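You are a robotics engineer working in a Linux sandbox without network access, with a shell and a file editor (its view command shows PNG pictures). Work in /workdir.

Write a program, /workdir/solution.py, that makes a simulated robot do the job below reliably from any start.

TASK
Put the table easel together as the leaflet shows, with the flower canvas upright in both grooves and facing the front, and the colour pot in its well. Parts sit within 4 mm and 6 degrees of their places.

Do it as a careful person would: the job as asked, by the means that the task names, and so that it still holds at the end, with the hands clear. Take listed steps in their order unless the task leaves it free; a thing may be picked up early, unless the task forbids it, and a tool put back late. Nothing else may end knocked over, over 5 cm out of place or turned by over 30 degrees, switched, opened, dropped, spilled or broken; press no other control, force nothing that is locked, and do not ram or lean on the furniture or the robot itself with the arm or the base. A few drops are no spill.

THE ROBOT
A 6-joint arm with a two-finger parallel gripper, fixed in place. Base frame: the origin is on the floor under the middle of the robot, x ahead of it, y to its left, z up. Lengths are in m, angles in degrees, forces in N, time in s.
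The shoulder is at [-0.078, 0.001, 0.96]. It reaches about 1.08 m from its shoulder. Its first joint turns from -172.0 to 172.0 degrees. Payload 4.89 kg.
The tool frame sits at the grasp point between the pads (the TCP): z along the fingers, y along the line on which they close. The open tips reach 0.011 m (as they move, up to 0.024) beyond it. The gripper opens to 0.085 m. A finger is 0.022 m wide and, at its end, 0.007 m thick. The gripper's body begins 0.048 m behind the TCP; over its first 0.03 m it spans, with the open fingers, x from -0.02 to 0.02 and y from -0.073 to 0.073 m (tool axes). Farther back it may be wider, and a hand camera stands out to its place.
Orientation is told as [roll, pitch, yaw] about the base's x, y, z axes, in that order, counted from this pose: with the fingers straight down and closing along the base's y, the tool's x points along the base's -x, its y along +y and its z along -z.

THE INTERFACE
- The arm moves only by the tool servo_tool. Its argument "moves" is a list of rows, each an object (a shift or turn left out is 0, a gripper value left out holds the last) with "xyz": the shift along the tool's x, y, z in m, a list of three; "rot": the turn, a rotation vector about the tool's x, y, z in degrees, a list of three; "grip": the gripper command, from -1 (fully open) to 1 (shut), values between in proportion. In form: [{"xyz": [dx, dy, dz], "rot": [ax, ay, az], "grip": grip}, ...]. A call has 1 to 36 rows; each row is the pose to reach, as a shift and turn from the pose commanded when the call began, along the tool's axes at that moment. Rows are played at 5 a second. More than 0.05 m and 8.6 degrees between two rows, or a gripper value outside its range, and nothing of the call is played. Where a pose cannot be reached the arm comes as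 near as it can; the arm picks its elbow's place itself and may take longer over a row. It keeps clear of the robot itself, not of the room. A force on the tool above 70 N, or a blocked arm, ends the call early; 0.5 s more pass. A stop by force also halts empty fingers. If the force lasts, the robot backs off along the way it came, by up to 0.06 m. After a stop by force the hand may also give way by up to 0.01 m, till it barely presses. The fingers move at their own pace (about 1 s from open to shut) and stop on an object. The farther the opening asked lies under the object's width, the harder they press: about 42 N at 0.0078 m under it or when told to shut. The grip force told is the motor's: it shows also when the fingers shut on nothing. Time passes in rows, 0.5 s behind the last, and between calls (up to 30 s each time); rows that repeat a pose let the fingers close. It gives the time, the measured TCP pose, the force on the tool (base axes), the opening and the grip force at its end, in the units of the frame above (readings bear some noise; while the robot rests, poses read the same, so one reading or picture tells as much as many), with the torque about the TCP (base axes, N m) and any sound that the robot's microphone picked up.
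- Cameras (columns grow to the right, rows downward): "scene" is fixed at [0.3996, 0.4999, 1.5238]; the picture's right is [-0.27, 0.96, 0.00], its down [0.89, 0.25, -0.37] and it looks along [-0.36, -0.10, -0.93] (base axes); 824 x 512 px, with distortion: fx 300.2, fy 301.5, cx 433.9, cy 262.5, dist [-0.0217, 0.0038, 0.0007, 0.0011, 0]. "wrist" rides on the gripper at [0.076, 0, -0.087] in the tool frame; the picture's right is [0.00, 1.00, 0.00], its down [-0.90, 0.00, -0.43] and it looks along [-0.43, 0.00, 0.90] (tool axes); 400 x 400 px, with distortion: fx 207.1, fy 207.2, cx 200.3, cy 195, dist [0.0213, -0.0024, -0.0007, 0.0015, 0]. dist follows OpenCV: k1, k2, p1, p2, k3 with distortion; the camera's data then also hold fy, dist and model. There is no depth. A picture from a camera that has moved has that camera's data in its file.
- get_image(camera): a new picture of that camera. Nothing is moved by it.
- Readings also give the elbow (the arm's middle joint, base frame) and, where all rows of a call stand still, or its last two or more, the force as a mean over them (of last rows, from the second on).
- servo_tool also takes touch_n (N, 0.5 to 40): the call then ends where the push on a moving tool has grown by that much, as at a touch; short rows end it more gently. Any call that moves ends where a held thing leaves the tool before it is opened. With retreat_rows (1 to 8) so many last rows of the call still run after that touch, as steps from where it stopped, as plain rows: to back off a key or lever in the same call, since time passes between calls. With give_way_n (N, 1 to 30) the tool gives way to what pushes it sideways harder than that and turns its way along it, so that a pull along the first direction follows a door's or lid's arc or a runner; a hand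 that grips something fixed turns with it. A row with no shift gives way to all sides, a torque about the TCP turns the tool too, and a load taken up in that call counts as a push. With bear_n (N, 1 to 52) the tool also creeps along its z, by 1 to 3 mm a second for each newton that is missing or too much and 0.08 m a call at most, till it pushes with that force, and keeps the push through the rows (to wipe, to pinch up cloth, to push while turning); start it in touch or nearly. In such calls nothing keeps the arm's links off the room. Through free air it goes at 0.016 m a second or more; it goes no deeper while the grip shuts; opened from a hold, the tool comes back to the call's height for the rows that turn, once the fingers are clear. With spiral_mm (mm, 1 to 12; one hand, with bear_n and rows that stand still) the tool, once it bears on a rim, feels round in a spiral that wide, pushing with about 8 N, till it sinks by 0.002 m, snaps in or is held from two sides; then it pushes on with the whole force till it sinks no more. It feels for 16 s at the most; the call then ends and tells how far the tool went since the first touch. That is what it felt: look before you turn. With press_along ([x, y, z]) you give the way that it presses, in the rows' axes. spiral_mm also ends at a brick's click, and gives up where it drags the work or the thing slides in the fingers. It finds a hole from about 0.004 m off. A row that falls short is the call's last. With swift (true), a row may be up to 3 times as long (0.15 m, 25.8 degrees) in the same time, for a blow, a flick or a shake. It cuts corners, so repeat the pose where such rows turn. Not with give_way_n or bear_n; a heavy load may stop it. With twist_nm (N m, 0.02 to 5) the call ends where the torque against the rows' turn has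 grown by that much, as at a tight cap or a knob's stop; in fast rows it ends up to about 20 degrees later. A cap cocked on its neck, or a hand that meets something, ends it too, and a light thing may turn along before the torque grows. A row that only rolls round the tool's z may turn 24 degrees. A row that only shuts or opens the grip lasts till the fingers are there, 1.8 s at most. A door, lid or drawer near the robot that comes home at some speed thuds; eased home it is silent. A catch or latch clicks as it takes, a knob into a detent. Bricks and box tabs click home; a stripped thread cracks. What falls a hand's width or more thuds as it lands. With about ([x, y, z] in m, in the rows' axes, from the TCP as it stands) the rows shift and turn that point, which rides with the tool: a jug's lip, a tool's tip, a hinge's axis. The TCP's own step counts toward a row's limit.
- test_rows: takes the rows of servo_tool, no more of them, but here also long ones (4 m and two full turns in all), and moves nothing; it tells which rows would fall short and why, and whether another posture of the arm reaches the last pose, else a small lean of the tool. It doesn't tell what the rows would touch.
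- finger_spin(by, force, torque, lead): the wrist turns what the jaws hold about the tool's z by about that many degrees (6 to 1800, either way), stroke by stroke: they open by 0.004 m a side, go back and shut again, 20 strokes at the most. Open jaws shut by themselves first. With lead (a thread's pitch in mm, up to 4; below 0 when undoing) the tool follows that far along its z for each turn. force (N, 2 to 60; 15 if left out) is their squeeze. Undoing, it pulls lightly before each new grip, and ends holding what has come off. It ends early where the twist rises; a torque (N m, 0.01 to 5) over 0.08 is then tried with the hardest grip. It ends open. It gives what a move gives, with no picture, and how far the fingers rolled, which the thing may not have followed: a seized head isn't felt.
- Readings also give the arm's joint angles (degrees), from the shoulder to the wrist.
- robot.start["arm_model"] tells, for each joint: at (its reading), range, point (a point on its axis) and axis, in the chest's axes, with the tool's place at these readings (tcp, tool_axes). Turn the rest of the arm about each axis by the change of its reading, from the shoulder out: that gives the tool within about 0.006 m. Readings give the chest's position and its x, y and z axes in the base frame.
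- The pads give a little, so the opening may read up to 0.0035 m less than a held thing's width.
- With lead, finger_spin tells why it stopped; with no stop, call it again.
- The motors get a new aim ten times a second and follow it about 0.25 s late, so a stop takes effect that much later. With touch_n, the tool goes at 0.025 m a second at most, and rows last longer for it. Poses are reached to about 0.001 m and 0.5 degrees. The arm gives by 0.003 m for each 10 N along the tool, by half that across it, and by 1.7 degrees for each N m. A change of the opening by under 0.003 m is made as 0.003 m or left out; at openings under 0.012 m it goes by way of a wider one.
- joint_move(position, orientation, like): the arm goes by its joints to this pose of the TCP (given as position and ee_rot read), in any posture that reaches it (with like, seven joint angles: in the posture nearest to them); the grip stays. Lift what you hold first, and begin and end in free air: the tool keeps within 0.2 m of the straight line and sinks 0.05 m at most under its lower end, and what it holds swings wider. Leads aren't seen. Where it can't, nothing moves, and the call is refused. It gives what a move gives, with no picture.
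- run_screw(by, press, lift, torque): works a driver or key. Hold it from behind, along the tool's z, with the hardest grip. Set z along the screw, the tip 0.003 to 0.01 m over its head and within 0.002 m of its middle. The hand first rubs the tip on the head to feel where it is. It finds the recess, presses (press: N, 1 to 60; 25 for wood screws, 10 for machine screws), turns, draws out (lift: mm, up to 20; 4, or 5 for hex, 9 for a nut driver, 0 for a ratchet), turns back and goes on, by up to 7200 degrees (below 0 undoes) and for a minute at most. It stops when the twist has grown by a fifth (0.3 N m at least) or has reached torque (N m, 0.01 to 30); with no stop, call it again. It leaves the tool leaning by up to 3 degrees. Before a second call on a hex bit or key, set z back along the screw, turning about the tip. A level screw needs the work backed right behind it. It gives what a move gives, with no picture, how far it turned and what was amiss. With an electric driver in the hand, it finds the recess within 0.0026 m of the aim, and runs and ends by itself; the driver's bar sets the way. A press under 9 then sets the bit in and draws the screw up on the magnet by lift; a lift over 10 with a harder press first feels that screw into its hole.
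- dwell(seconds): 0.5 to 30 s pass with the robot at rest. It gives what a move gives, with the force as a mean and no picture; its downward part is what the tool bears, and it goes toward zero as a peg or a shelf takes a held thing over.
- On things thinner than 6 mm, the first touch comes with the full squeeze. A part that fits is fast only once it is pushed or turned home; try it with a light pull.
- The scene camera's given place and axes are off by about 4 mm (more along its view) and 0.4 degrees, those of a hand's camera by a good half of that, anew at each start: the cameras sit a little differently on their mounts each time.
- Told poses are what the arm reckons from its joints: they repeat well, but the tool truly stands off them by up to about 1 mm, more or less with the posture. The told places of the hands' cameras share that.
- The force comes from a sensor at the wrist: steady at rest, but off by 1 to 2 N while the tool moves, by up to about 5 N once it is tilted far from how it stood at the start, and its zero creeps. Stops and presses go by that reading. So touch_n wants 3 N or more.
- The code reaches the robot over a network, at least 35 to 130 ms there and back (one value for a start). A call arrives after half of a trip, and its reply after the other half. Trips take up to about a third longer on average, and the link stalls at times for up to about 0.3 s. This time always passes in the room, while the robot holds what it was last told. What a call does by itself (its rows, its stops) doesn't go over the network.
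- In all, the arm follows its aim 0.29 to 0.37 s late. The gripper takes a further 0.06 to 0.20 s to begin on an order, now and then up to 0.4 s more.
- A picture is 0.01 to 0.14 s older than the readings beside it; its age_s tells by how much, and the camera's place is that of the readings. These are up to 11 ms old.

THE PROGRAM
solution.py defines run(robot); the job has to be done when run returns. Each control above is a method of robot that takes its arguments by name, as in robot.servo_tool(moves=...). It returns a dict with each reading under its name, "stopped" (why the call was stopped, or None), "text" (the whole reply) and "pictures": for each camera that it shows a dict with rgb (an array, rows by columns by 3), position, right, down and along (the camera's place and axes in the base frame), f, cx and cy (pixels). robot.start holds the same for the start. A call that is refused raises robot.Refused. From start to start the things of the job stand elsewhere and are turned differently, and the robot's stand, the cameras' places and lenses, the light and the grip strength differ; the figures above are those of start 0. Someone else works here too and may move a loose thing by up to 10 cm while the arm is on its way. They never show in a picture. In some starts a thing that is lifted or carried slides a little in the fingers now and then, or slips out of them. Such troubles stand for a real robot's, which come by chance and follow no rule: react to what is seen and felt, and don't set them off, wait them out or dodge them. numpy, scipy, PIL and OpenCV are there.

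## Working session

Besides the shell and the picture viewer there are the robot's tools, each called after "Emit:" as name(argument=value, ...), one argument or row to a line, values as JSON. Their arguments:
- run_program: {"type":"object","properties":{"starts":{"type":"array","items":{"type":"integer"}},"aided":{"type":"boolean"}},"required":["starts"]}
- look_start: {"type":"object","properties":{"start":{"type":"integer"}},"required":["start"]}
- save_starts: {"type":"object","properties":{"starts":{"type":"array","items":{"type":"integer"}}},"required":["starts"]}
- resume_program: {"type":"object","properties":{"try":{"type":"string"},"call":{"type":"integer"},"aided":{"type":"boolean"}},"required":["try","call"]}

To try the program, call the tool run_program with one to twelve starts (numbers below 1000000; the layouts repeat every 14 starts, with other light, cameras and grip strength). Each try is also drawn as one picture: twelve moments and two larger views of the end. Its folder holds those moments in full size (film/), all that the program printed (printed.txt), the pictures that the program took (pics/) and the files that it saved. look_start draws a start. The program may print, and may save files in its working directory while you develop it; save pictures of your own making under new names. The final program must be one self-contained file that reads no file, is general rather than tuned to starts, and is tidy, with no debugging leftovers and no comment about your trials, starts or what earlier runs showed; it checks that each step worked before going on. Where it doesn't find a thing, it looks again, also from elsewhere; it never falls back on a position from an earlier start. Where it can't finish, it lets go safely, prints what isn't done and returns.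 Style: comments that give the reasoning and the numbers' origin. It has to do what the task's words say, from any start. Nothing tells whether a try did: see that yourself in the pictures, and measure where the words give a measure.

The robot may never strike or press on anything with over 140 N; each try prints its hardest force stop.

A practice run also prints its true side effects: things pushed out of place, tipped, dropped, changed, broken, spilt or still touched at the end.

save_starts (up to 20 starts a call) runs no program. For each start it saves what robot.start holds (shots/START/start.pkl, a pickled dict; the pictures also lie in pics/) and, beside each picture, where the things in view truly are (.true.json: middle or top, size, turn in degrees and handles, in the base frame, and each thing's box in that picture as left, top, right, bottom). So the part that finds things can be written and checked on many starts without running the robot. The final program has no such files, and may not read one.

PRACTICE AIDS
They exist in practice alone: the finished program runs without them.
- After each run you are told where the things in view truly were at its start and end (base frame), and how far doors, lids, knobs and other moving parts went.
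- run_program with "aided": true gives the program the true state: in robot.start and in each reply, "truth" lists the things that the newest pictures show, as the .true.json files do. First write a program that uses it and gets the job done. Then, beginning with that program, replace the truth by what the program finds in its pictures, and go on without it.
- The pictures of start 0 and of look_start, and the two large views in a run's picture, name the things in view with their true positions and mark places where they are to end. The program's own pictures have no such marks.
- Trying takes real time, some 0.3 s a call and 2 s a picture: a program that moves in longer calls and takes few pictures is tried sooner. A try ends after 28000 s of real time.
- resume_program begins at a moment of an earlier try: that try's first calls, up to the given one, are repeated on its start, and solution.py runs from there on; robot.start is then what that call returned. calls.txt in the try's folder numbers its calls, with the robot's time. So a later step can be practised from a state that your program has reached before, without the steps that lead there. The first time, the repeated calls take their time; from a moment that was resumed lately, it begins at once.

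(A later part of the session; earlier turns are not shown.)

View /workdir/tmp/sc0.png

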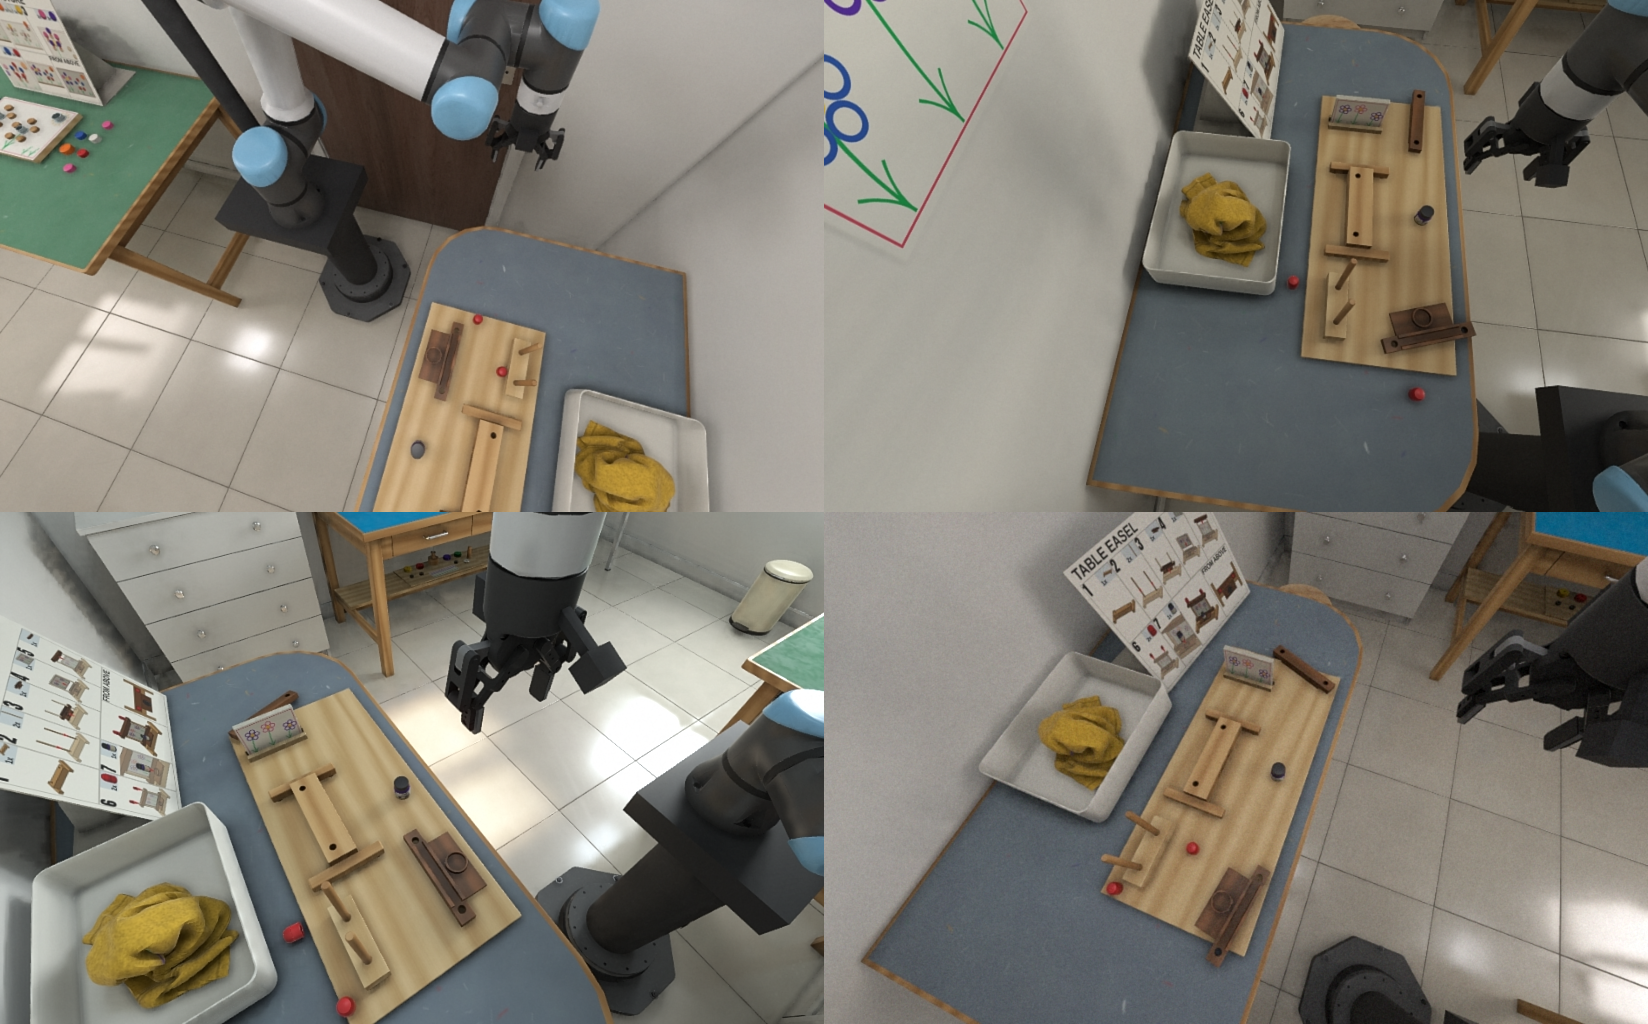

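View /workdir/tmp/sc4.png

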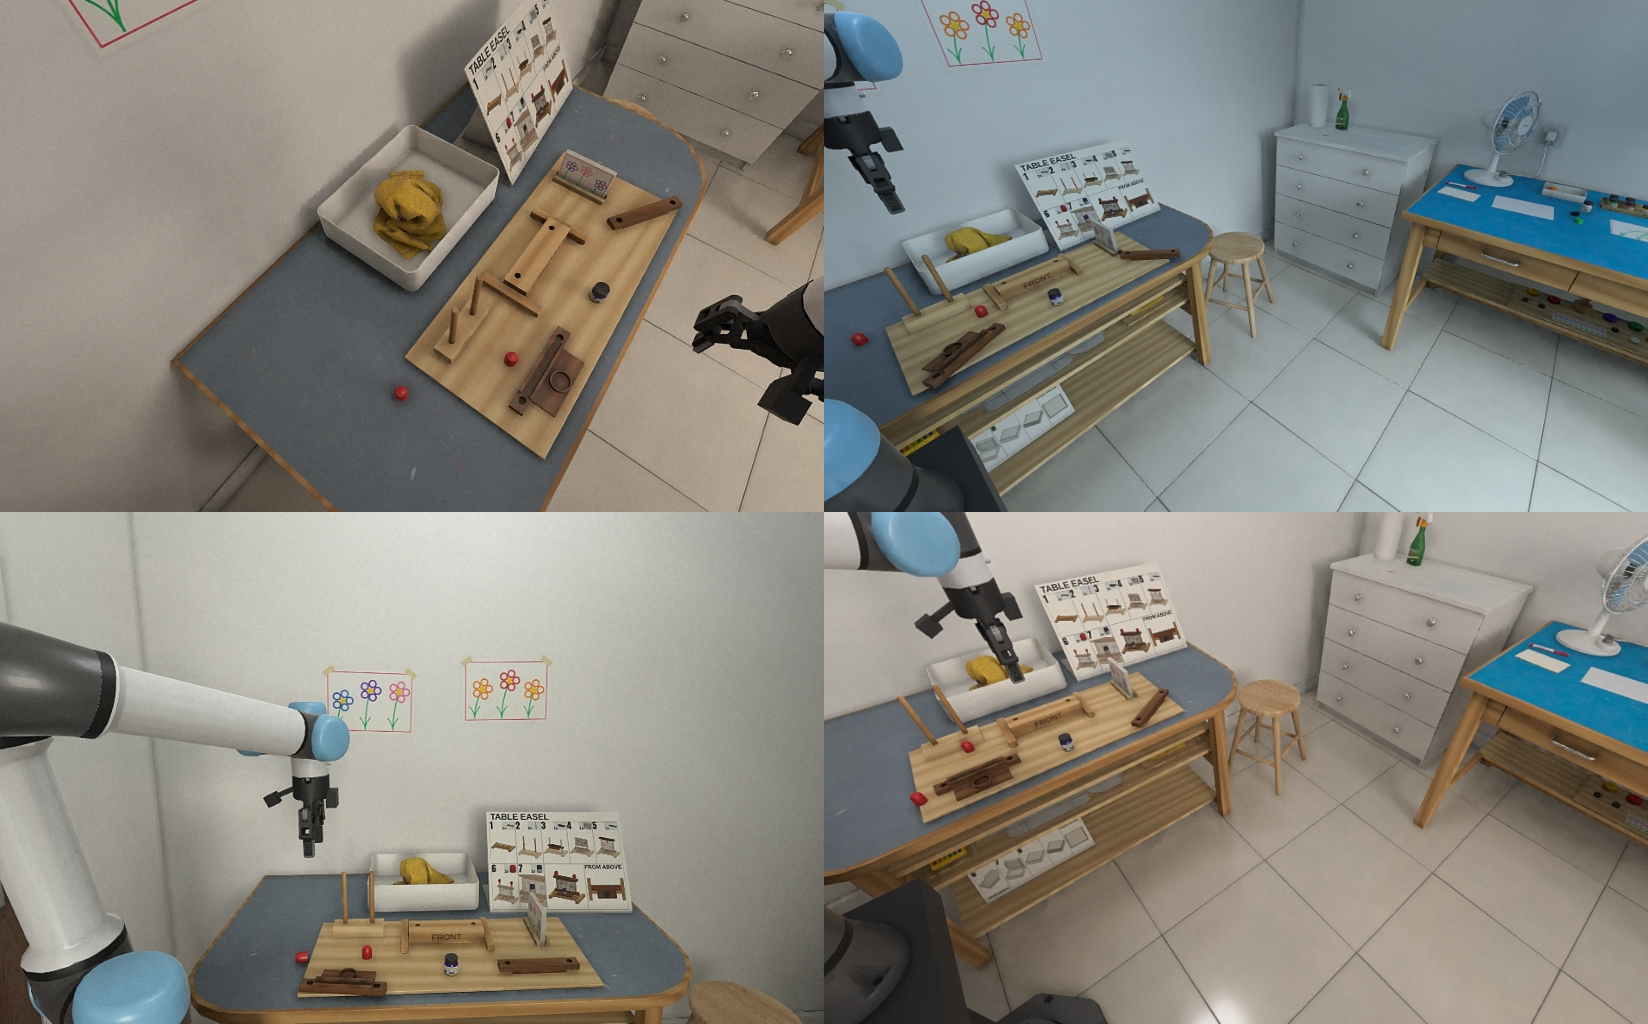

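View /workdir/tmp/sc8.png

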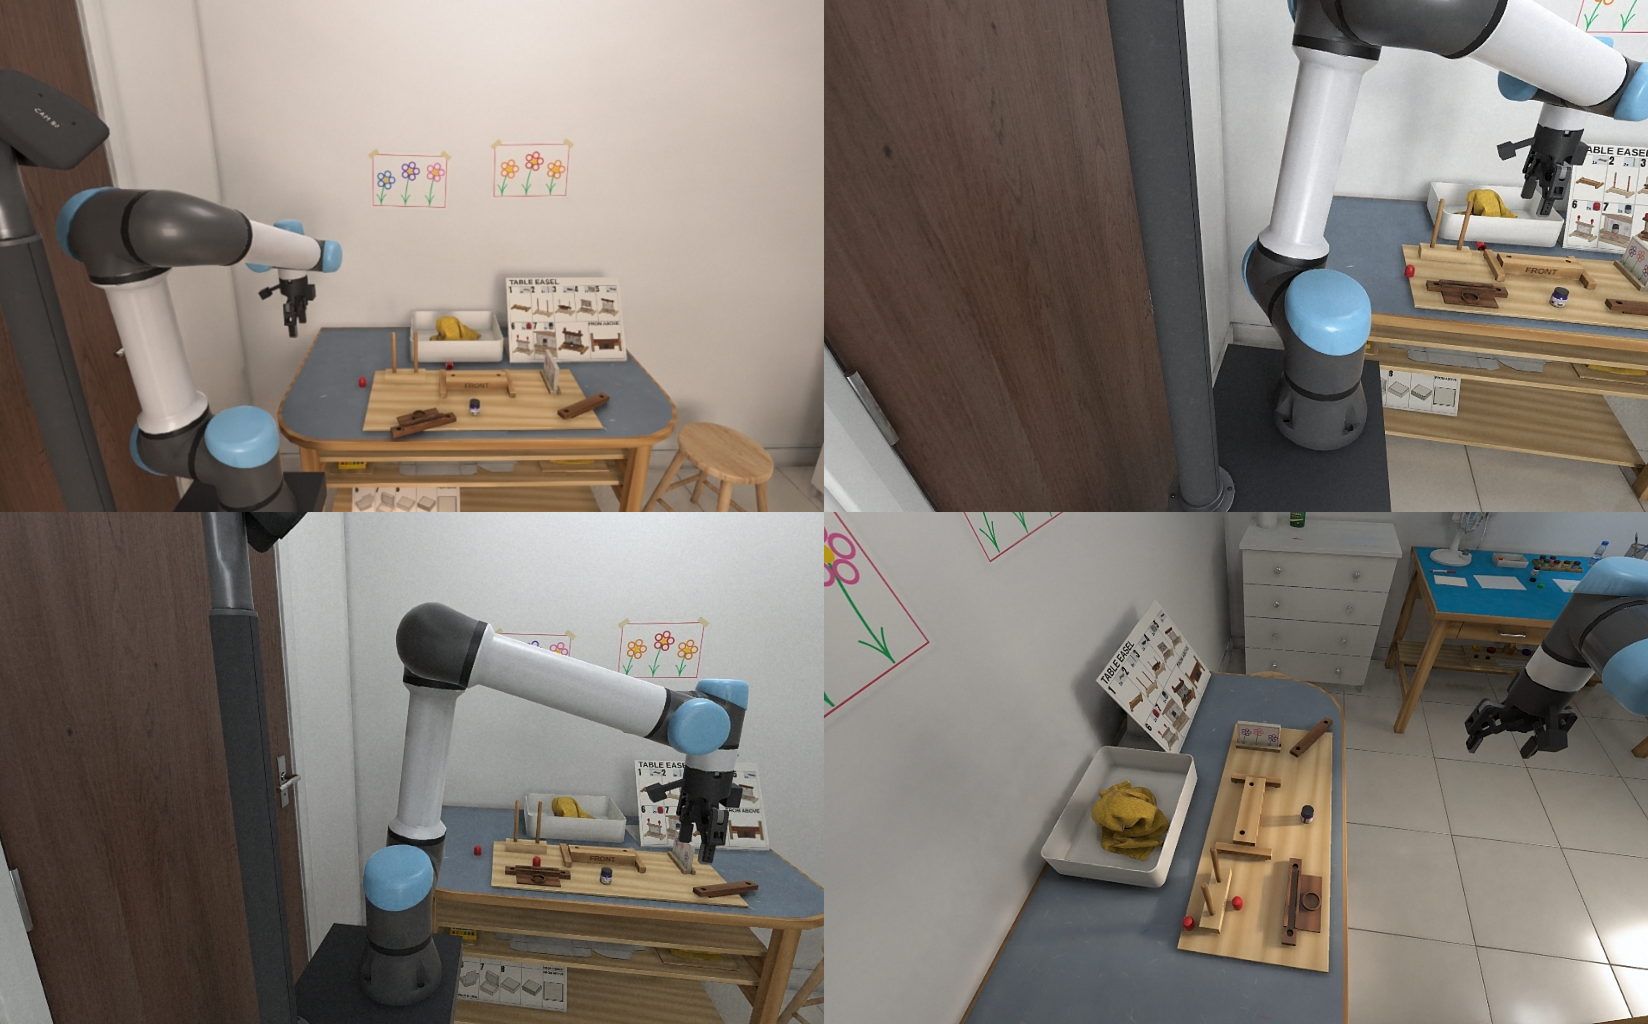

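View /workdir/tmp/sc12.png

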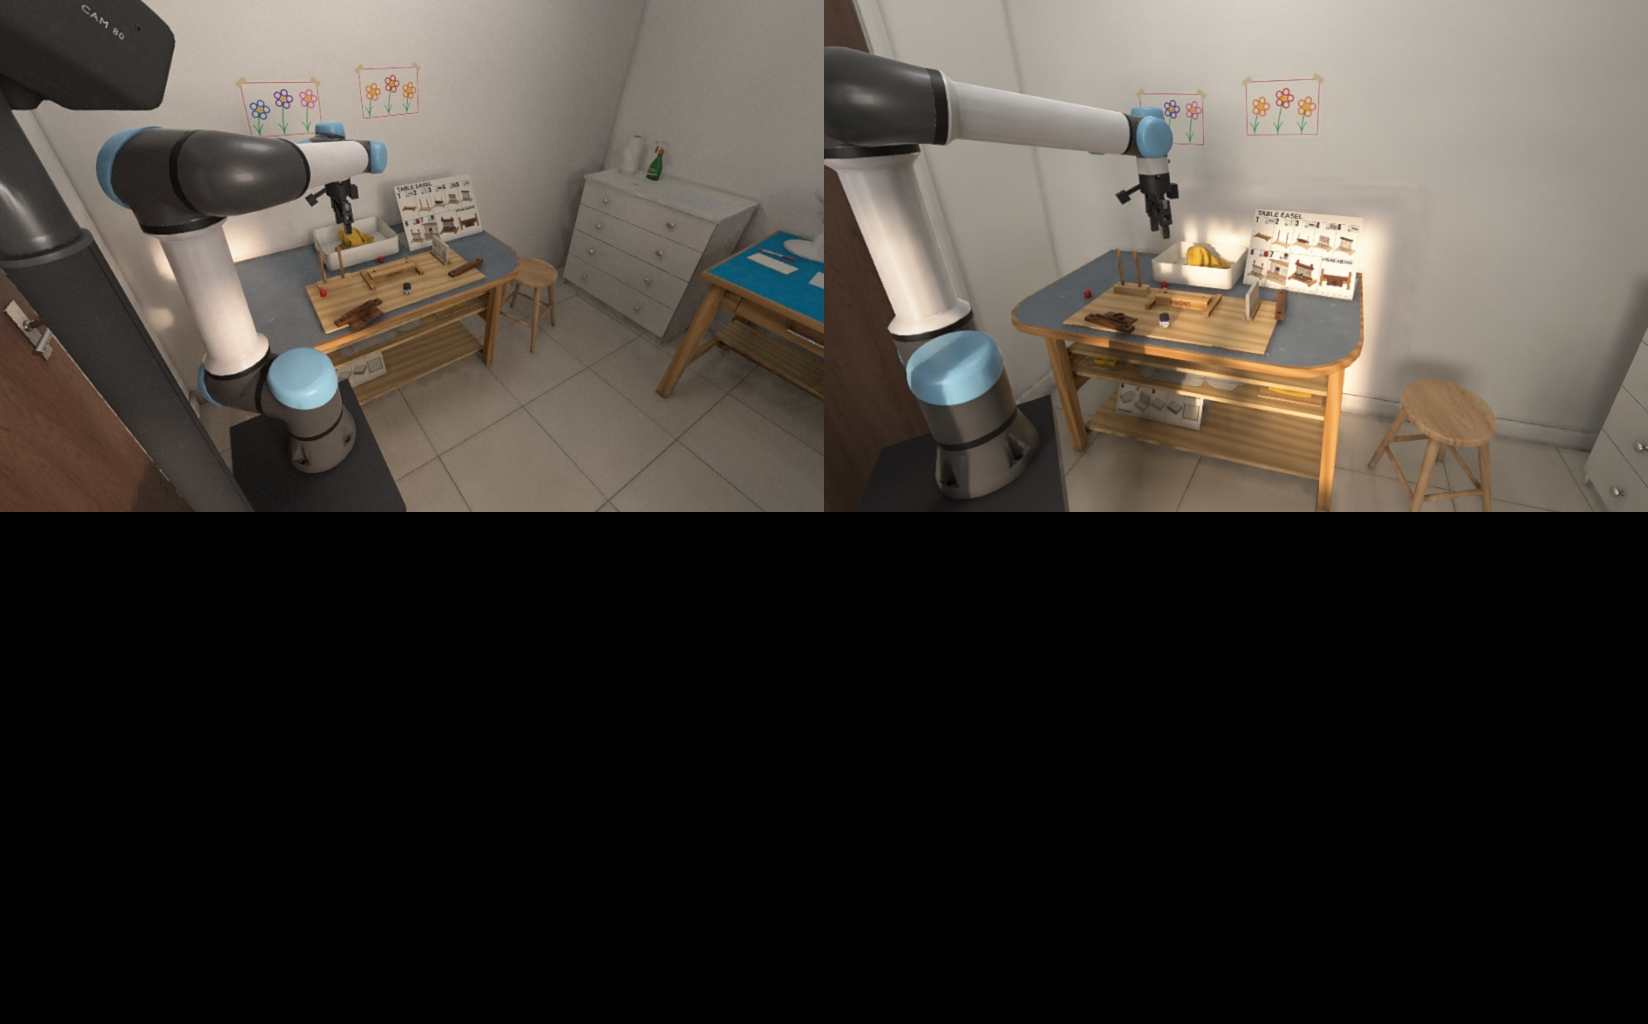

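```bash
cd /workdir; cat > tmp/tri.py <<'E'
import cv2,numpy as np,json,pickle
def ray(p,u,v):
    K=np.array([[p['f'],0,p['cx']],[0,p['fy'],p['cy']],[0,0,1]])
    x,y=cv2.undistortPoints(np.array([[[u,v]]],float),K,np.array(p['dist']))[0,0]
    d=x*p['right']+y*p['down']+p['along'];return p['position'],d/np.linalg.norm(d)
p6=pickle.load(open('shots/6/start.pkl','rb'))['pictures']['scene']
p1=pickle.load(open('shots/4/start.pkl','rb'))['pictures']['scene']
def tri(a,b):
    A=np.zeros((3,3));B=np.zeros(3)
    for o,d in(a,b):
        M=np.eye(3)-np.outer(d,d);A+=M;B+=M@o
    return np.linalg.solve(A,B)
sh=np.array([.05,.05,0])
for a,b in(((486,300),(464,64)),((489,399),(509,185)),((632,399),(573,88))):
    o,d=ray(p1,*b);print(tri(ray(p6,*a),(o-sh,d)))
im=cv2.imread('shots/6/pics/000_scene.png')[290:500,280:650]
cv2.imwrite('tmp/a.png',cv2.resize(im,None,fx=4,fy=4,interpolation=cv2.INTER_CUBIC))
E
python3 tmp/tri.py
```

```text
[0.64509682 0.84417595 1.01191377]
[0.63554767 0.69094403 0.75805156]
[1.09492698 0.73845494 0.72283673]
```

View /workdir/tmp/a.png

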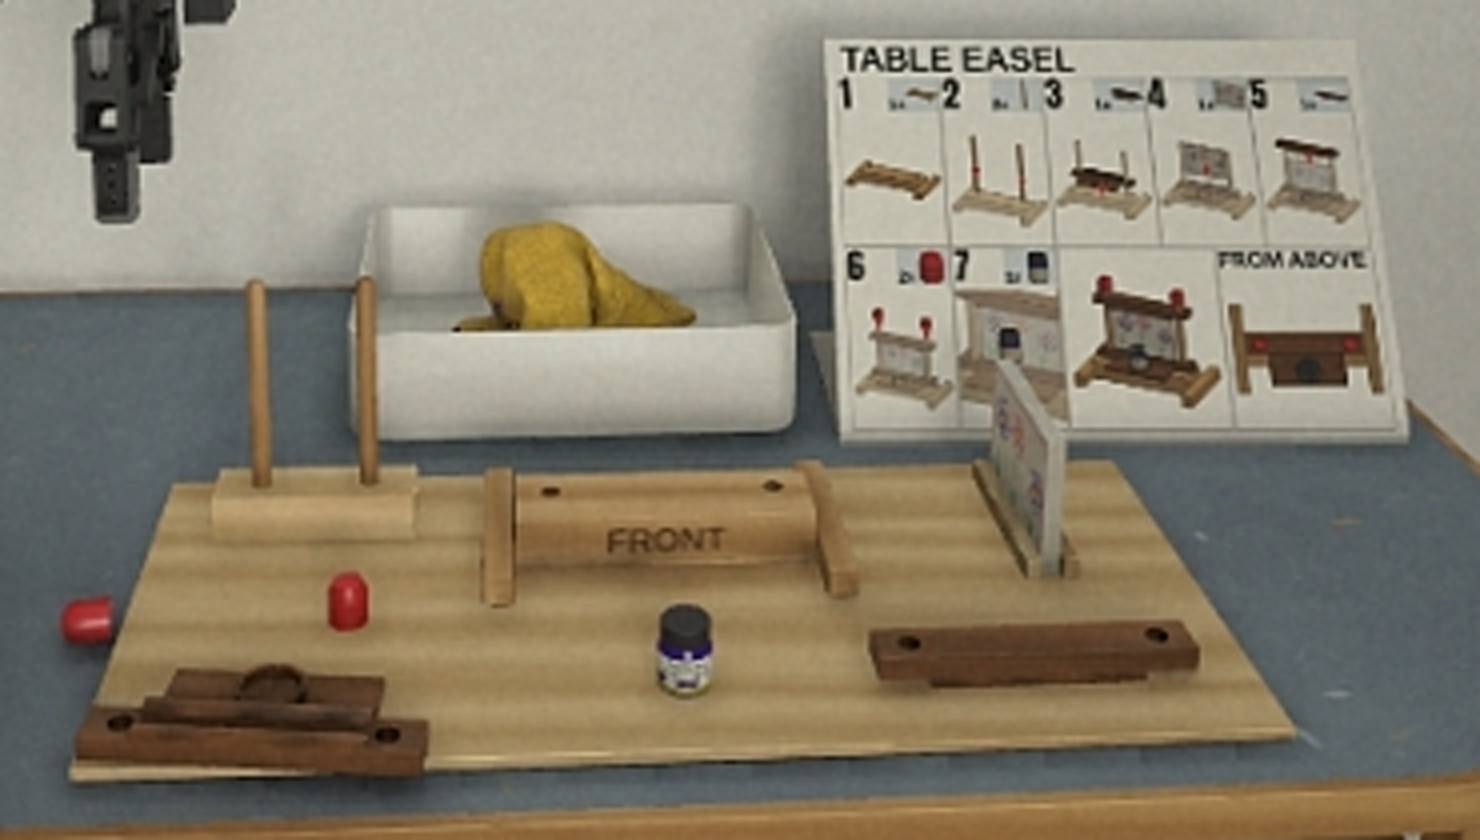

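```bash
cd /workdir; cat > tmp/lib0.py <<'E'
import numpy as np, cv2, pickle, time
from scipy.spatial.transform import Rotation as Rot
DOWN=np.diag([-1.,1.,-1.])
def ori(yaw=0,pitch=0,roll=0): return Rot.from_euler('xyz',[roll,pitch,yaw],degrees=True).as_matrix()@DOWN
CAM=np.array([0.076,0,-0.087]); LOOK=np.array([-0.4315,0,0.9021])
class Arm:
    def __init__(s,robot):
        s.r=robot; s.take(robot.start); s.sync(); s.n=0; s.log=[]
    def take(s,o):
        s.o=o; s.p=np.array(o['position']); e=o['ee_rot']; s.R=ori(e[2],e[1],e[0]); s.f=np.array(o['wrist_force'])
    def sync(s): s.cp=s.p.copy(); s.cR=s.R.copy()
    def go(s,p=None,R=None,grip=None,step=.04,turn=8.,hold=0,**kw):
        p=s.cp if p is None else np.array(p,float); R=s.cR if R is None else R
        while True:
            d=s.cR.T@(p-s.cp); rv=Rot.from_matrix(s.cR.T@R).as_rotvec(degrees=True)
            n=max(1,int(np.ceil(max(np.linalg.norm(d)/step,np.linalg.norm(rv)/turn)-1e-9)))
            m=min(n,36-hold); rows=[]
            for i in list(range(1,m+1))+[m]*(hold if m==n else 0):
                row={'xyz':(d*i/n).tolist(),'rot':(rv*i/n).tolist()}
                if grip is not None: row['grip']=grip
                rows.append(row)
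            t=time.time()
            o=s.r.servo_tool(moves=rows,**kw); s.take(o)
            s.cp=s.cp+s.cR@d*m/n; s.cR=s.cR@Rot.from_rotvec(rv*m/n,degrees=True).as_matrix()
            print('go t=%.1f'%o['clock'],np.round(s.cp,4),'err',np.round((s.p-s.cp)*1000,1),np.round(Rot.from_matrix(s.R@s.cR.T).as_rotvec(degrees=True),2),'F',o['wrist_force'],o['torque'],'gap',o['finger_gap'],o['finger_force'],o['stopped'],list(o.get('pictures',{})),'%.1fs'%(time.time()-t))
            if o['stopped']: print(o['text']); s.sync(); return o
            if m==n: return o
    def look(s,tgt,dist,R):
        return s.go(np.array(tgt)-R@(CAM+LOOK*dist),R,hold=1)
    def snap(s,name='',cam='wrist'):
        o=s.r.get_image(camera=cam); p=o['pictures'][cam]
        s.log.append(dict(name=name,pic=p,p=s.p,R=s.R,truth=o.get('truth')))
        pickle.dump(s.log,open('log.pkl','wb'))
        return o
E
cat tmp/lib0.py > solution.py; cat >> solution.py <<'E'
def run(robot):
    a=Arm(robot)
    print(robot.start.get('truth'))
    a.go([0.45,0.45,1.08],ori(90))
    print(a.o['text'])
    o=a.snap('over'); print(o['text'],o.keys())
    R=ori(90,-35)
    for x,z in((0.74,0.93),(0.88,0.93),(0.74,0.84),(0.88,0.84)):
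        y=0.69+(z-.758)*.6
        a.look([x,y,z],0.2,R); a.snap('leaf')
    a.go([0.6,0.45,1.05],ori(90))
    for name,t in (('foot',[.495,.539,.78]),('bar',[.695,.397,.76]),('pot',[.495,.397,.77]),('ledge',[.263,.372,.76]),('knob',[.3,.467,.76]),('knob',[.144,.469,.75])):
        a.look(t,0.16,ori(90,15)); a.snap(name)
        a.look(t,0.16,ori(90,-15)); a.snap(name)
        a.go(a.cp+[0,0,.03])
    a.look([.144,.469,.75],0.17,ori(0,-20)); a.snap('knob')
    a.go([0.2,0.4,1.05],ori(90))
    a.look([.27,.577,.84],0.22,ori(90,-20)); a.snap('posts')
    a.go([0.5,0.45,1.05],ori(0))
    a.look([.735,.552,.79],0.18,ori(0,-20)); a.snap('canvas')
E
```

```text
(no output)
```

Emit:
run_program(
  starts=[6],
  aided=true,
)

```text
start 6: the program ran to its end; ended at 58 s after 49 calls; force stops 0; side effects: none; picture: runs/003_start6/film.png
truly, at the start (base frame, m): easel post middle [0.305, 0.577, 0.834], turned 0.0 degrees; post knob middle [0.144, 0.469, 0.752], turned 100.0 degrees; easel post middle [0.235, 0.577, 0.834], turned 0.0 degrees; post knob middle [0.3, 0.467, 0.763], turned -169.0 degrees; easel ledge middle [0.263, 0.372, 0.759], turned 173.0 degrees; flower canvas middle [0.735, 0.552, 0.794], turned -90.0 degrees; clamp bar middle [0.695, 0.397, 0.759], turned 0.0 degrees; sealed colour pot middle [0.495, 0.397, 0.769], turned 0.0 degrees; easel work board middle [0.495, 0.487, 0.759], turned 0.0 degrees; easel foot middle [0.495, 0.539, 0.767], turned 0.0 degrees
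truly, at the end (base frame, m): easel post middle [0.305, 0.58, 0.834], turned -9.0 degrees; post knob middle [0.144, 0.469, 0.752], turned 100.0 degrees; easel post middle [0.235, 0.58, 0.834], turned 0.0 degrees; post knob middle [0.299, 0.469, 0.763], turned -169.0 degrees; easel ledge middle [0.262, 0.374, 0.759], turned 173.0 degrees; flower canvas middle [0.735, 0.553, 0.794], turned -90.0 degrees; clamp bar middle [0.694, 0.398, 0.759], turned 0.0 degrees; sealed colour pot middle [0.494, 0.399, 0.769], turned 0.0 degrees; easel foot middle [0.495, 0.541, 0.767], turned 0.0 degrees; easel work board middle [0.494, 0.489, 0.759], turned 0.0 degrees; washing tub middle [0.445, 0.832, 0.782], turned 0.0 degrees; painting shirt middle [0.436, 0.835, 0.776], its own corners (two of the hem, then the upper outer ends) [[0.44, 0.756, 0.745], [0.432, 0.828, 0.745], [0.534, 0.884, 0.745], [0.359, 0.78, 0.745]], the middle of its top edge [0.459, 0.919, 0.749], 21% lying open; easel leaflet middle [0.853, 0.768, 0.873], turned -3.0 degrees
0.4186 0.8236] err [-144.    -7.1    2.3] [-0.5  -0.1  -0.27] F [-0.4, -0.9, 0.1] [0.13, -0.04, 0.06] gap 0.0851 0.1 None [] 1.0s
go t=28.4 [0.495  0.3889 0.8272] err [-144.1   -6.8    2.1] [-0.5  -0.39 -0.4 ] F [-0.3, 0.1, -0.2] [0.0, -0.05, -0.05] gap 0.0851 0.2 None [] 0.9s
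go t=29.4 [0.495  0.3889 0.8572] err [-145.4   -6.6    2.6] [-0.6  -0.39 -0.4 ] F [-0.1, -0.7, -0.7] [0.14, -0.01, -0.05] gap 0.0851 0.0 None [] 0.5s
go t=31.5 [0.263  0.3936 0.8136] err [-144.5   -7.     1. ] [-0.4  -0.19 -0.05] F [-0.9, -1.7, 0.7] [0.24, -0.12, 0.08] gap 0.0851 0.1 None [] 1.0s
go t=33.4 [0.263  0.3639 0.8172] err [-145.1   -6.9    1.5] [-0.4  -0.19 -0.15] F [0.0, -0.2, -0.7] [0.06, 0.01, -0.01] gap 0.0851 0.1 None [] 0.8s
go t=34.4 [0.263  0.3639 0.8472] err [-144.7   -6.7    1.9] [-0.4  -0.19 -0.25] F [-0.4, 0.0, -0.3] [0.02, -0.07, -0.06] gap 0.0851 0.0 None [] 0.5s
go t=36.1 [0.3    0.4886 0.8136] err [-144.7   -6.8    0.5] [-0.7  -0.48 -0.17] F [-0.7, -1.3, 0.3] [0.19, -0.09, 0.08] gap 0.0851 0.0 None [] 0.8s
go t=38.0 [0.3    0.4589 0.8172] err [-144.3   -7.1    1.1] [-0.5  0.  -0.3] F [-0.4, 0.0, -0.1] [0.02, -0.05, -0.03] gap 0.0851 0.1 None [] 0.8s
go t=39.0 [0.3    0.4589 0.8472] err [-144.4   -6.9    0.8] [-0.5  -0.1  -0.33] F [-0.3, -0.1, -0.9] [0.05, -0.05, -0.05] gap 0.0851 0.1 None [] 0.5s
go t=41.0 [0.144  0.4906 0.8036] err [-144.    -6.8   -0.3] [-0.6  -0.19 -0.15] F [-0.7, -0.7, 0.0] [0.11, -0.09, 0.08] gap 0.0851 0.1 None [] 0.9s
go t=42.8 [0.144  0.4609 0.8072] err [-143.9   -6.     0.6] [-0.6  -0.1  -0.33] F [-0.1, -0.1, 0.2] [0.01, -0.03, -0.05] gap 0.0851 0.0 None [] 0.8s
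go t=43.9 [0.144  0.4609 0.8372] err [-1.439e+02 -6.500e+00 -1.000e-01] [-0.7  -0.09 -0.33] F [-0.5, -0.4, -0.3] [0.07, -0.1, -0.06] gap 0.0851 0.0 None [] 0.4s
go t=47.2 [0.1238 0.469  0.8133] err [-143.9   -6.3    0.2] [-0.66 -0.2  -0.34] F [-1.0, 0.3, 0.4] [-0.03, -0.13, 0.01] gap 0.0851 0.1 None [] 1.7s
go t=50.5 [0.2  0.4  1.05] err [-145.7   -5.     1.5] [-0.3 -0.1 -0.1] F [-0.9, -0.5, -0.1] [0.08, -0.13, -0.01] gap 0.0851 0.1 None [] 1.4s
go t=52.4 [0.27   0.5211 0.9383] err [-144.7   -6.4    0.4] [-0.5  -0.28 -0.  ] F [-0.7, -0.9, -0.4] [0.14, -0.12, -0.08] gap 0.0851 0.1 None [] 1.1s
go t=55.7 [0.5  0.45 1.05] err [-144.9   -5.7    2.1] [-0.4 -0.4 -0. ] F [-0.4, -0.3, 0.6] [0.06, -0.05, 0.0] gap 0.0851 0.0 None [] 1.4s
go t=58.2 [0.7076 0.552  0.8603] err [-144.3   -7.8    2.5] [-0.47 -0.3  -0.37] F [-1.2, 0.2, 0.6] [-0.04, -0.13, 0.01] gap 0.0851 0.0 None [] 1.3s
```

```bash
cd /workdir; ls runs/003_start6 runs/003_start6/*/; head -c 7000 runs/003_start6/printed.txt; head -20 runs/003_start6/calls.txt
```

```text
runs/003_start6:
calls.txt
film
film.png
log.pkl
pics
printed.txt
solution.py

runs/003_start6/film/:
00_0s.png
01_6s.png
02_11s.png
03_16s.png
04_22s.png
05_27s.png
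06_32s.png
07_38s.png
08_44s.png
09_50s.png
10_56s.png
11_58s.png

runs/003_start6/pics/:
000_scene.json
000_scene.png
000_wrist.json
000_wrist.png
002_wrist.json
002_wrist.png
005_wrist.json
005_wrist.png
007_wrist.json
007_wrist.png
009_wrist.json
009_wrist.png
012_wrist.json
012_wrist.png
016_wrist.json
016_wrist.png
018_wrist.json
018_wrist.png
022_wrist.json
022_wrist.png
024_wrist.json
024_wrist.png
027_wrist.json
027_wrist.png
030_wrist.json
030_wrist.png
033_wrist.json
033_wrist.png
036_wrist.json
036_wrist.png
039_wrist.json
039_wrist.png
042_wrist.json
042_wrist.png
045_wrist.json
045_wrist.png
047_wrist.json
047_wrist.png
051_wrist.json
051_wrist.png
055_wrist.json
055_wrist.png
059_wrist.json
059_wrist.png
[{'name': 'easel post', 'centre': [0.305, 0.577, 0.834], 'size': [0.012, 0.012, 0.17], 'yaw': 0.0, 'tilt': 0, 'foot_top_z': [0.749, 0.919]}, {'name': 'post knob', 'centre': [0.144, 0.469, 0.752], 'size': [0.024, 0.024, 0.028], 'yaw': 100.0, 'tilt': 89, 'foot_top_z': [0.735, 0.769]}, {'name': 'easel post', 'centre': [0.235, 0.577, 0.834], 'size': [0.012, 0.012, 0.17], 'yaw': 0.0, 'tilt': 0, 'foot_top_z': [0.749, 0.919]}, {'name': 'post knob', 'centre': [0.3, 0.467, 0.763], 'size': [0.024, 0.024, 0.028], 'yaw': -169.0, 'tilt': 0, 'foot_top_z': [0.749, 0.777]}, {'name': 'easel ledge', 'centre': [0.263, 0.372, 0.759], 'size': [0.184, 0.076, 0.02], 'yaw': 173.0, 'tilt': 0, 'foot_top_z': [0.749, 0.769]}, {'name': 'flower canvas', 'centre': [0.735, 0.552, 0.794], 'size': [0.12, 0.012, 0.09], 'yaw': -90.0, 'tilt': 0, 'foot_top_z': [0.749, 0.839]}, {'name': 'clamp bar', 'centre': [0.695, 0.397, 0.759], 'size': [0.184, 0.028, 0.02], 'yaw': 0.0, 'tilt': 0, 'foot_top_z': [0.749, 0.769]}, {'name': 'sealed colour pot', 'centre': [0.495, 0.397, 0.769], 'size': [0.031, 0.031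, 0.04], 'yaw': 0.0, 'tilt': 0, 'foot_top_z': [0.749, 0.788]}, {'name': 'easel work board', 'centre': [0.495, 0.487, 0.759], 'size': [0.66, 0.3, 0.039], 'yaw': 0.0, 'tilt': 0, 'foot_top_z': [0.74, 0.779]}, {'name': 'easel foot', 'centre': [0.495, 0.539, 0.767], 'size': [0.23, 0.135, 0.036], 'yaw': 0.0, 'tilt': 0, 'foot_top_z': [0.749, 0.785]}]
go t=3.1 [0.45 0.45 1.08] err [ 0.  -0.5 -0.2] [-0.   0.3  0.2] F [-0.6, -0.6, 0.2] [0.08, -0.1, -0.01] gap 0.0851 0.1 None [] 1.4s
clock: 3.1
position: [0.45, 0.4495, 1.0798]
ee_rot: [0.3, 0.0, 90.2]
wrist_force: [-0.6, -0.6, 0.2]
torque: [0.08, -0.1, -0.01]
finger_gap: 0.0851
finger_force: 0.1
joint angles: [36.0, 12.5, 0.0, 85.2, 97.6, 89.8, -54.2]
elbow: [0.1301, 0.0598, 1.3749]
joints allow a turn about the tool's z of: [230.0, -120.0]
chest position: [-0.0001, -0.0, 0.9601]
chest axes: [[1.0, 0.0, 0.0], [0.0, 1.0, 0.0], [0.0, 0.0, 1.0]]
taken dict_keys(['stopped', 'text', 'taken', 'truth', 'pictures'])
go t=6.2 [0.74   0.7312 1.0006] err [-6.2 -6.6  1.8] [-0.7  -0.25  0.13] F [-0.6, 0.1, -1.0] [0.04, -0.09, -0.13] gap 0.0851 0.0 None [] 1.6s
go t=7.2 [0.88   0.7312 1.0006] err [-144.4   -7.1    1.1] [-0.5  -0.33  0.07] F [-0.8, -0.2, -0.6] [0.04, -0.09, -0.14] gap 0.0851 0.0 None [] 0.5s
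go t=9.4 [0.74   0.6772 0.9106] err [-144.2   -7.1    0.9] [-0.4  -0.33  0.07] F [-0.3, 0.0, -0.6] [0.02, -0.06, -0.09] gap 0.0851 0.1 None [] 1.0s
go t=11.2 [0.88   0.6772 0.9106] err [-144.6   -7.8    1.5] [-0.5  -0.25  0.13] F [-0.9, -0.5, -0.8] [0.07, -0.12, -0.16] gap 0.0851 0.0 None [] 0.9s
go t=14.2 [0.6  0.45 1.05] err [-144.8   -6.2    1.9] [-0.4 -0.3 -0.1] F [-0.6, -0.4, 0.2] [0.05, -0.09, 0.0] gap 0.0851 0.0 None [] 1.3s
go t=16.5 [0.495  0.5606 0.8336] err [-144.6   -9.2    1.1] [0.6  0.1  0.67] F [-0.2, -10.9, 4.2] [0.75, 0.11, 0.49] gap 0.0851 0.6 None [] 1.9s
go t=18.3 [0.495  0.5309 0.8372] err [-144.1   -6.6    1.2] [-0.4  -0.29 -0.18] F [-0.2, -0.5, -0.6] [0.1, -0.02, -0.05] gap 0.0851 0.0 None [] 1.9s
go t=19.4 [0.495  0.5309 0.8672] err [-143.9   -6.9    1.2] [-0.4  -0.29 -0.18] F [-0.8, -0.4, -0.6] [0.08, -0.12, -0.07] gap 0.0851 0.1 None [] 0.8s
go t=21.5 [0.695  0.4186 0.8136] err [-144.6   -8.2    2.7] [-0.3  -0.29 -0.12] F [-0.6, -1.0, 0.5] [0.14, -0.07, 0.08] gap 0.0851 0.0 None [] 1.0s
go t=23.4 [0.695  0.3889 0.8172] err [-144.5   -7.7    2.9] [-0.6  -0.29 -0.18] F [-0.1, 0.0, -0.8] [0.02, -0.01, -0.03] gap 0.0851 0.0 None [] 0.8s
go t=24.4 [0.695  0.3889 0.8472] err [-145.3   -7.4    3.3] [-0.7  -0.29 -0.28] F [-0.1, -0.2, -0.8] [0.07, -0.01, -0.04] gap 0.0851 0.1 None [] 0.5s
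go t=26.5 [0.495  0.4186 0.8236] err [-144.    -7.1    2.3] [-0.5  -0.1  -0.27] F [-0.4, -0.9, 0.1] [0.13, -0.04, 0.06] gap 0.0851 0.1 None [] 1.0s
go t=28.4 [0.495  0.3889 0.8272] err [-144.1   -6.8    2.1] [-0.5  -0.39 -0.4 ] F [-0.3, 0.1, -0.2] [0.0, -0.05, -0.05] gap 0.0851 0.2 None [] 0.9s
go t=29.4 [0.495  0.3889 0.8572] err [-145.4   -6.6    2.6] [-0.6  -0.39 -0.4 ] F [-0.1, -0.7, -0.7] [0.14, -0.01, -0.05] gap 0.0851 0.0 None [] 0.5s
go t=31.5 [0.263  0.3936 0.8136] err [-144.5   -7.     1. ] [-0.4  -0.19 -0.05] F [-0.9, -1.7, 0.7] [0.24, -0.12, 0.08] gap 0.0851 0.1 None [] 1.0s
go t=33.4 [0.263  0.3639 0.8172] err [-145.1   -6.9    1.5] [-0.4  -0.19 -0.15] F [0.0, -0.2, -0.7] [0.06, 0.01, -0.01] gap 0.0851 0.1 None [] 0.8s
go t=34.4 [0.263  0.3639 0.8472] err [-144.7   -6.7    1.9] [-0.4  -0.19 -0.25] F [-0.4, 0.0, -0.3] [0.02, -0.07, -0.06] gap 0.0851 0.0 None [] 0.5s
go t=36.1 [0.3    0.4886 0.8136] err [-144.7   -6.8    0.5] [-0.7  -0.48 -0.17] F [-0.7, -1.3, 0.3] [0.19, -0.09, 0.08] gap 0.0851 0.0 None [] 0.8s
go t=38.0 [0.3    0.4589 0.8172] err [-144.3   -7.1    1.1] [-0.5  0.  -0.3] F [-0.4, 0.0, -0.1] [0.02, -0.05, -0.03] gap 0.0851 0.1 None [] 0.8s
go t=39.0 [0.3    0.4589 0.8472] err [-144.4   -6.9    0.8] [-0.5  -0.1  -0.33] F [-0.3, -0.1, -0.9] [0.05, -0.05, -0.05] gap 0.0851 0.1 None [] 0.5s
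go t=41.0 [0.144  0.4906 0.8036] err [-144.    -6.8   -0.3] [-0.6  -0.19 -0.15] F [-0.7, -0.7, 0.0] [0.11, -0.09, 0.08] gap 0.0851 0.1 None [] 0.9s
go t=42.8 [0.144  0.4609 0.8072] err [-143.9   -6.     0.6] [-0.6  -0.1  -0.33] F [-0.1, -0.1, 0.2] [0.01, -0.03, -0.05] gap 0.0851 0.0 None [] 0.8s
go t=43.9 [0.144  0.4609 0.8372] err [-1.439e+02 -6.500e+00 -1.000e-01] [-0.7  -0.09 -0.33] F [-0.5, -0.4, -0.3] [0.07, -0.1, -0.06] gap 0.0851 0.0 None [] 0.4s
go t=47.2 [0.1238 0.469  0.8133] err [-143.9   -6.3    0.2] [-0.66 -0.2  -0.34] F [-1.0, 0.3, 0.4] [-0.03, -0.13, 0.01] gap 0.0851 0.1 None [] 1.7s
go t=50.5 [0.2  0.4  1.05] err [-145.7   -5.     1.5] [-0.3 -0.1 -0.1] F [-0.9, -0.5, -0.1] [0.08, -0.13, -0.01] gap 0.0851 0.1 None [] 1.4s
go t=52.4 [0.27   0.5211 0.9383] err [-144.7   -6.4    0.4] [-0.5  -0.28 -0.  ] F [-0.7, -0.9, -0.4] [0.14, -0.12, -0.08] gap 0.0851 0.1 None [] 1.1s
go t=55.7 [0.5  0.45 1.05] err [-144.9   -5.7    2.1] [-0.4 -0.4 -0. ] F [-0.4, -0.3, 0.6] [0.06, -0.05, 0.0] gap 0.0851 0.0 None [] 1.4s
go t=58.2 [0.7076 0.552  0.8603] err [-144.3   -7.8    2.5] [-0.47 -0.3  -0.37] F [-1.2, 0.2, 0.6] [-0.04, -0.13, 0.01] gap 0.0851 0.0 None [] 1.3s
1 3.1 s servo_tool
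2 3.2 s get_image
3 6.2 s servo_tool
4 6.3 s get_image
5 7.2 s servo_tool
6 7.3 s get_image
7 9.4 s servo_tool
8 9.5 s get_image
9 11.2 s servo_tool
10 11.4 s get_image
11 14.2 s servo_tool
12 16.5 s servo_tool
13 16.6 s get_image
14 18.3 s servo_tool
15 18.4 s get_image
16 19.4 s servo_tool
17 21.5 s servo_tool
18 21.6 s get_image
19 23.4 s servo_tool
20 23.5 s get_image
```

View /workdir/runs/003_start6/film.png

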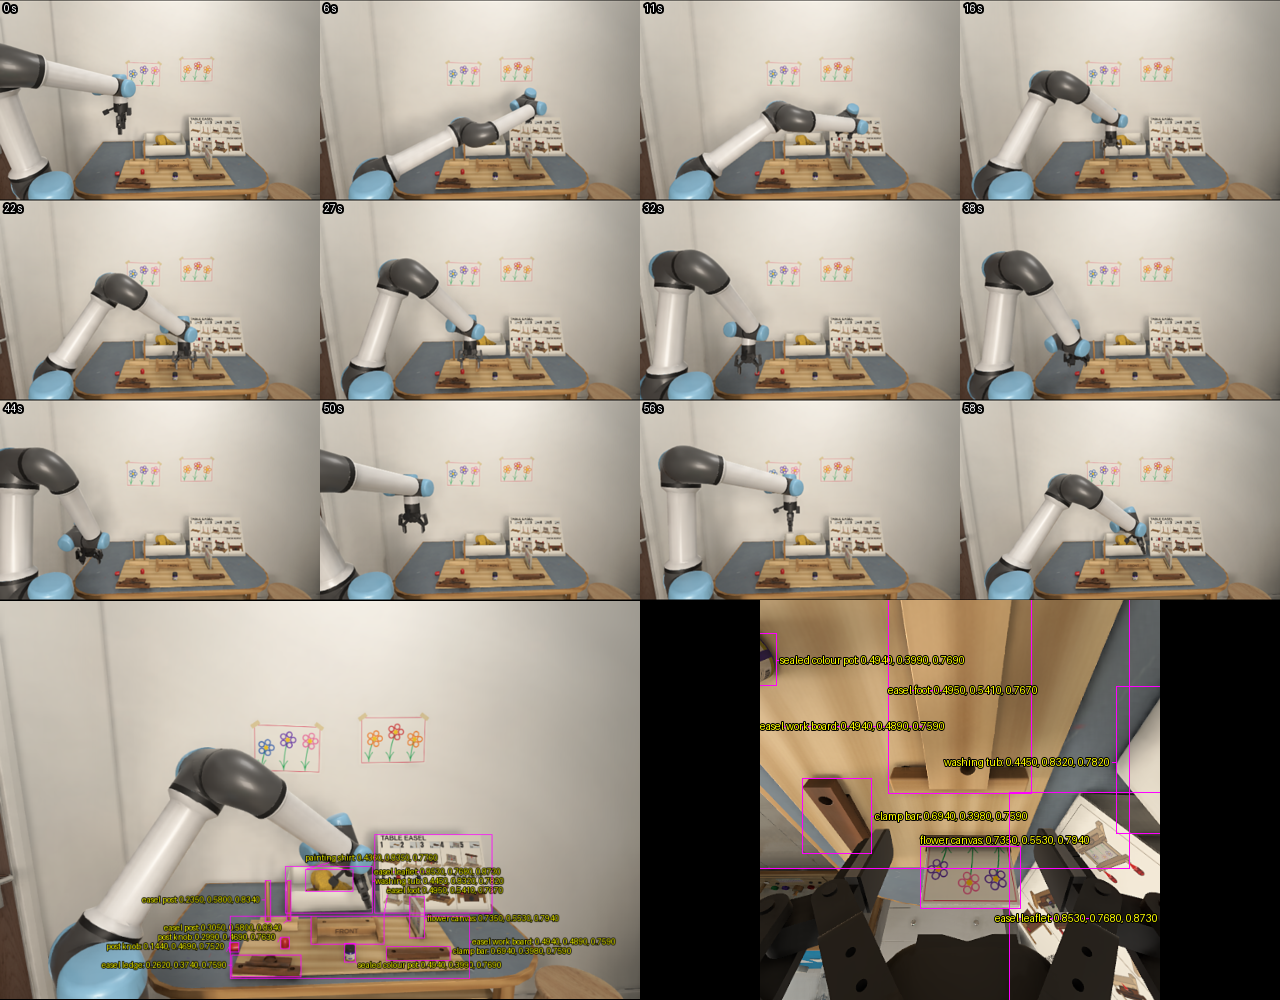

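```bash
cd /workdir; cat > tmp/mont.py <<'E'
import sys,cv2,numpy as np,glob
out=sys.argv[1]; sc=float(sys.argv[2]); n=int(sys.argv[3]); fs=sys.argv[4:]
ims=[]
for f in fs:
    im=cv2.imread(f); im=cv2.resize(im,None,fx=sc,fy=sc,interpolation=cv2.INTER_CUBIC if sc>1 else cv2.INTER_AREA)
    cv2.putText(im,f.split('/')[-1][:-4],(3,14),0,.45,(0,255,255),1); ims.append(im)
h=max(i.shape[0] for i in ims);w=max(i.shape[1] for i in ims)
ims=[np.pad(i,((0,h-i.shape[0]),(0,w-i.shape[1]),(0,0))) for i in ims]
while len(ims)%n: ims.append(ims[0]*0)
cv2.imwrite(out,np.vstack([np.hstack(ims[i:i+n]) for i in range(0,len(ims),n)]))
E
P=runs/003_start6/pics; python3 tmp/mont.py tmp/a.png 2 2 $P/005_wrist.png $P/009_wrist.png $P/012_wrist.png $P/002_wrist.png;  python3 tmp/mont.py tmp/b.png 1 4 $(ls $P/*_wrist.png | tail -n +7)
```

```text
(no output)
```

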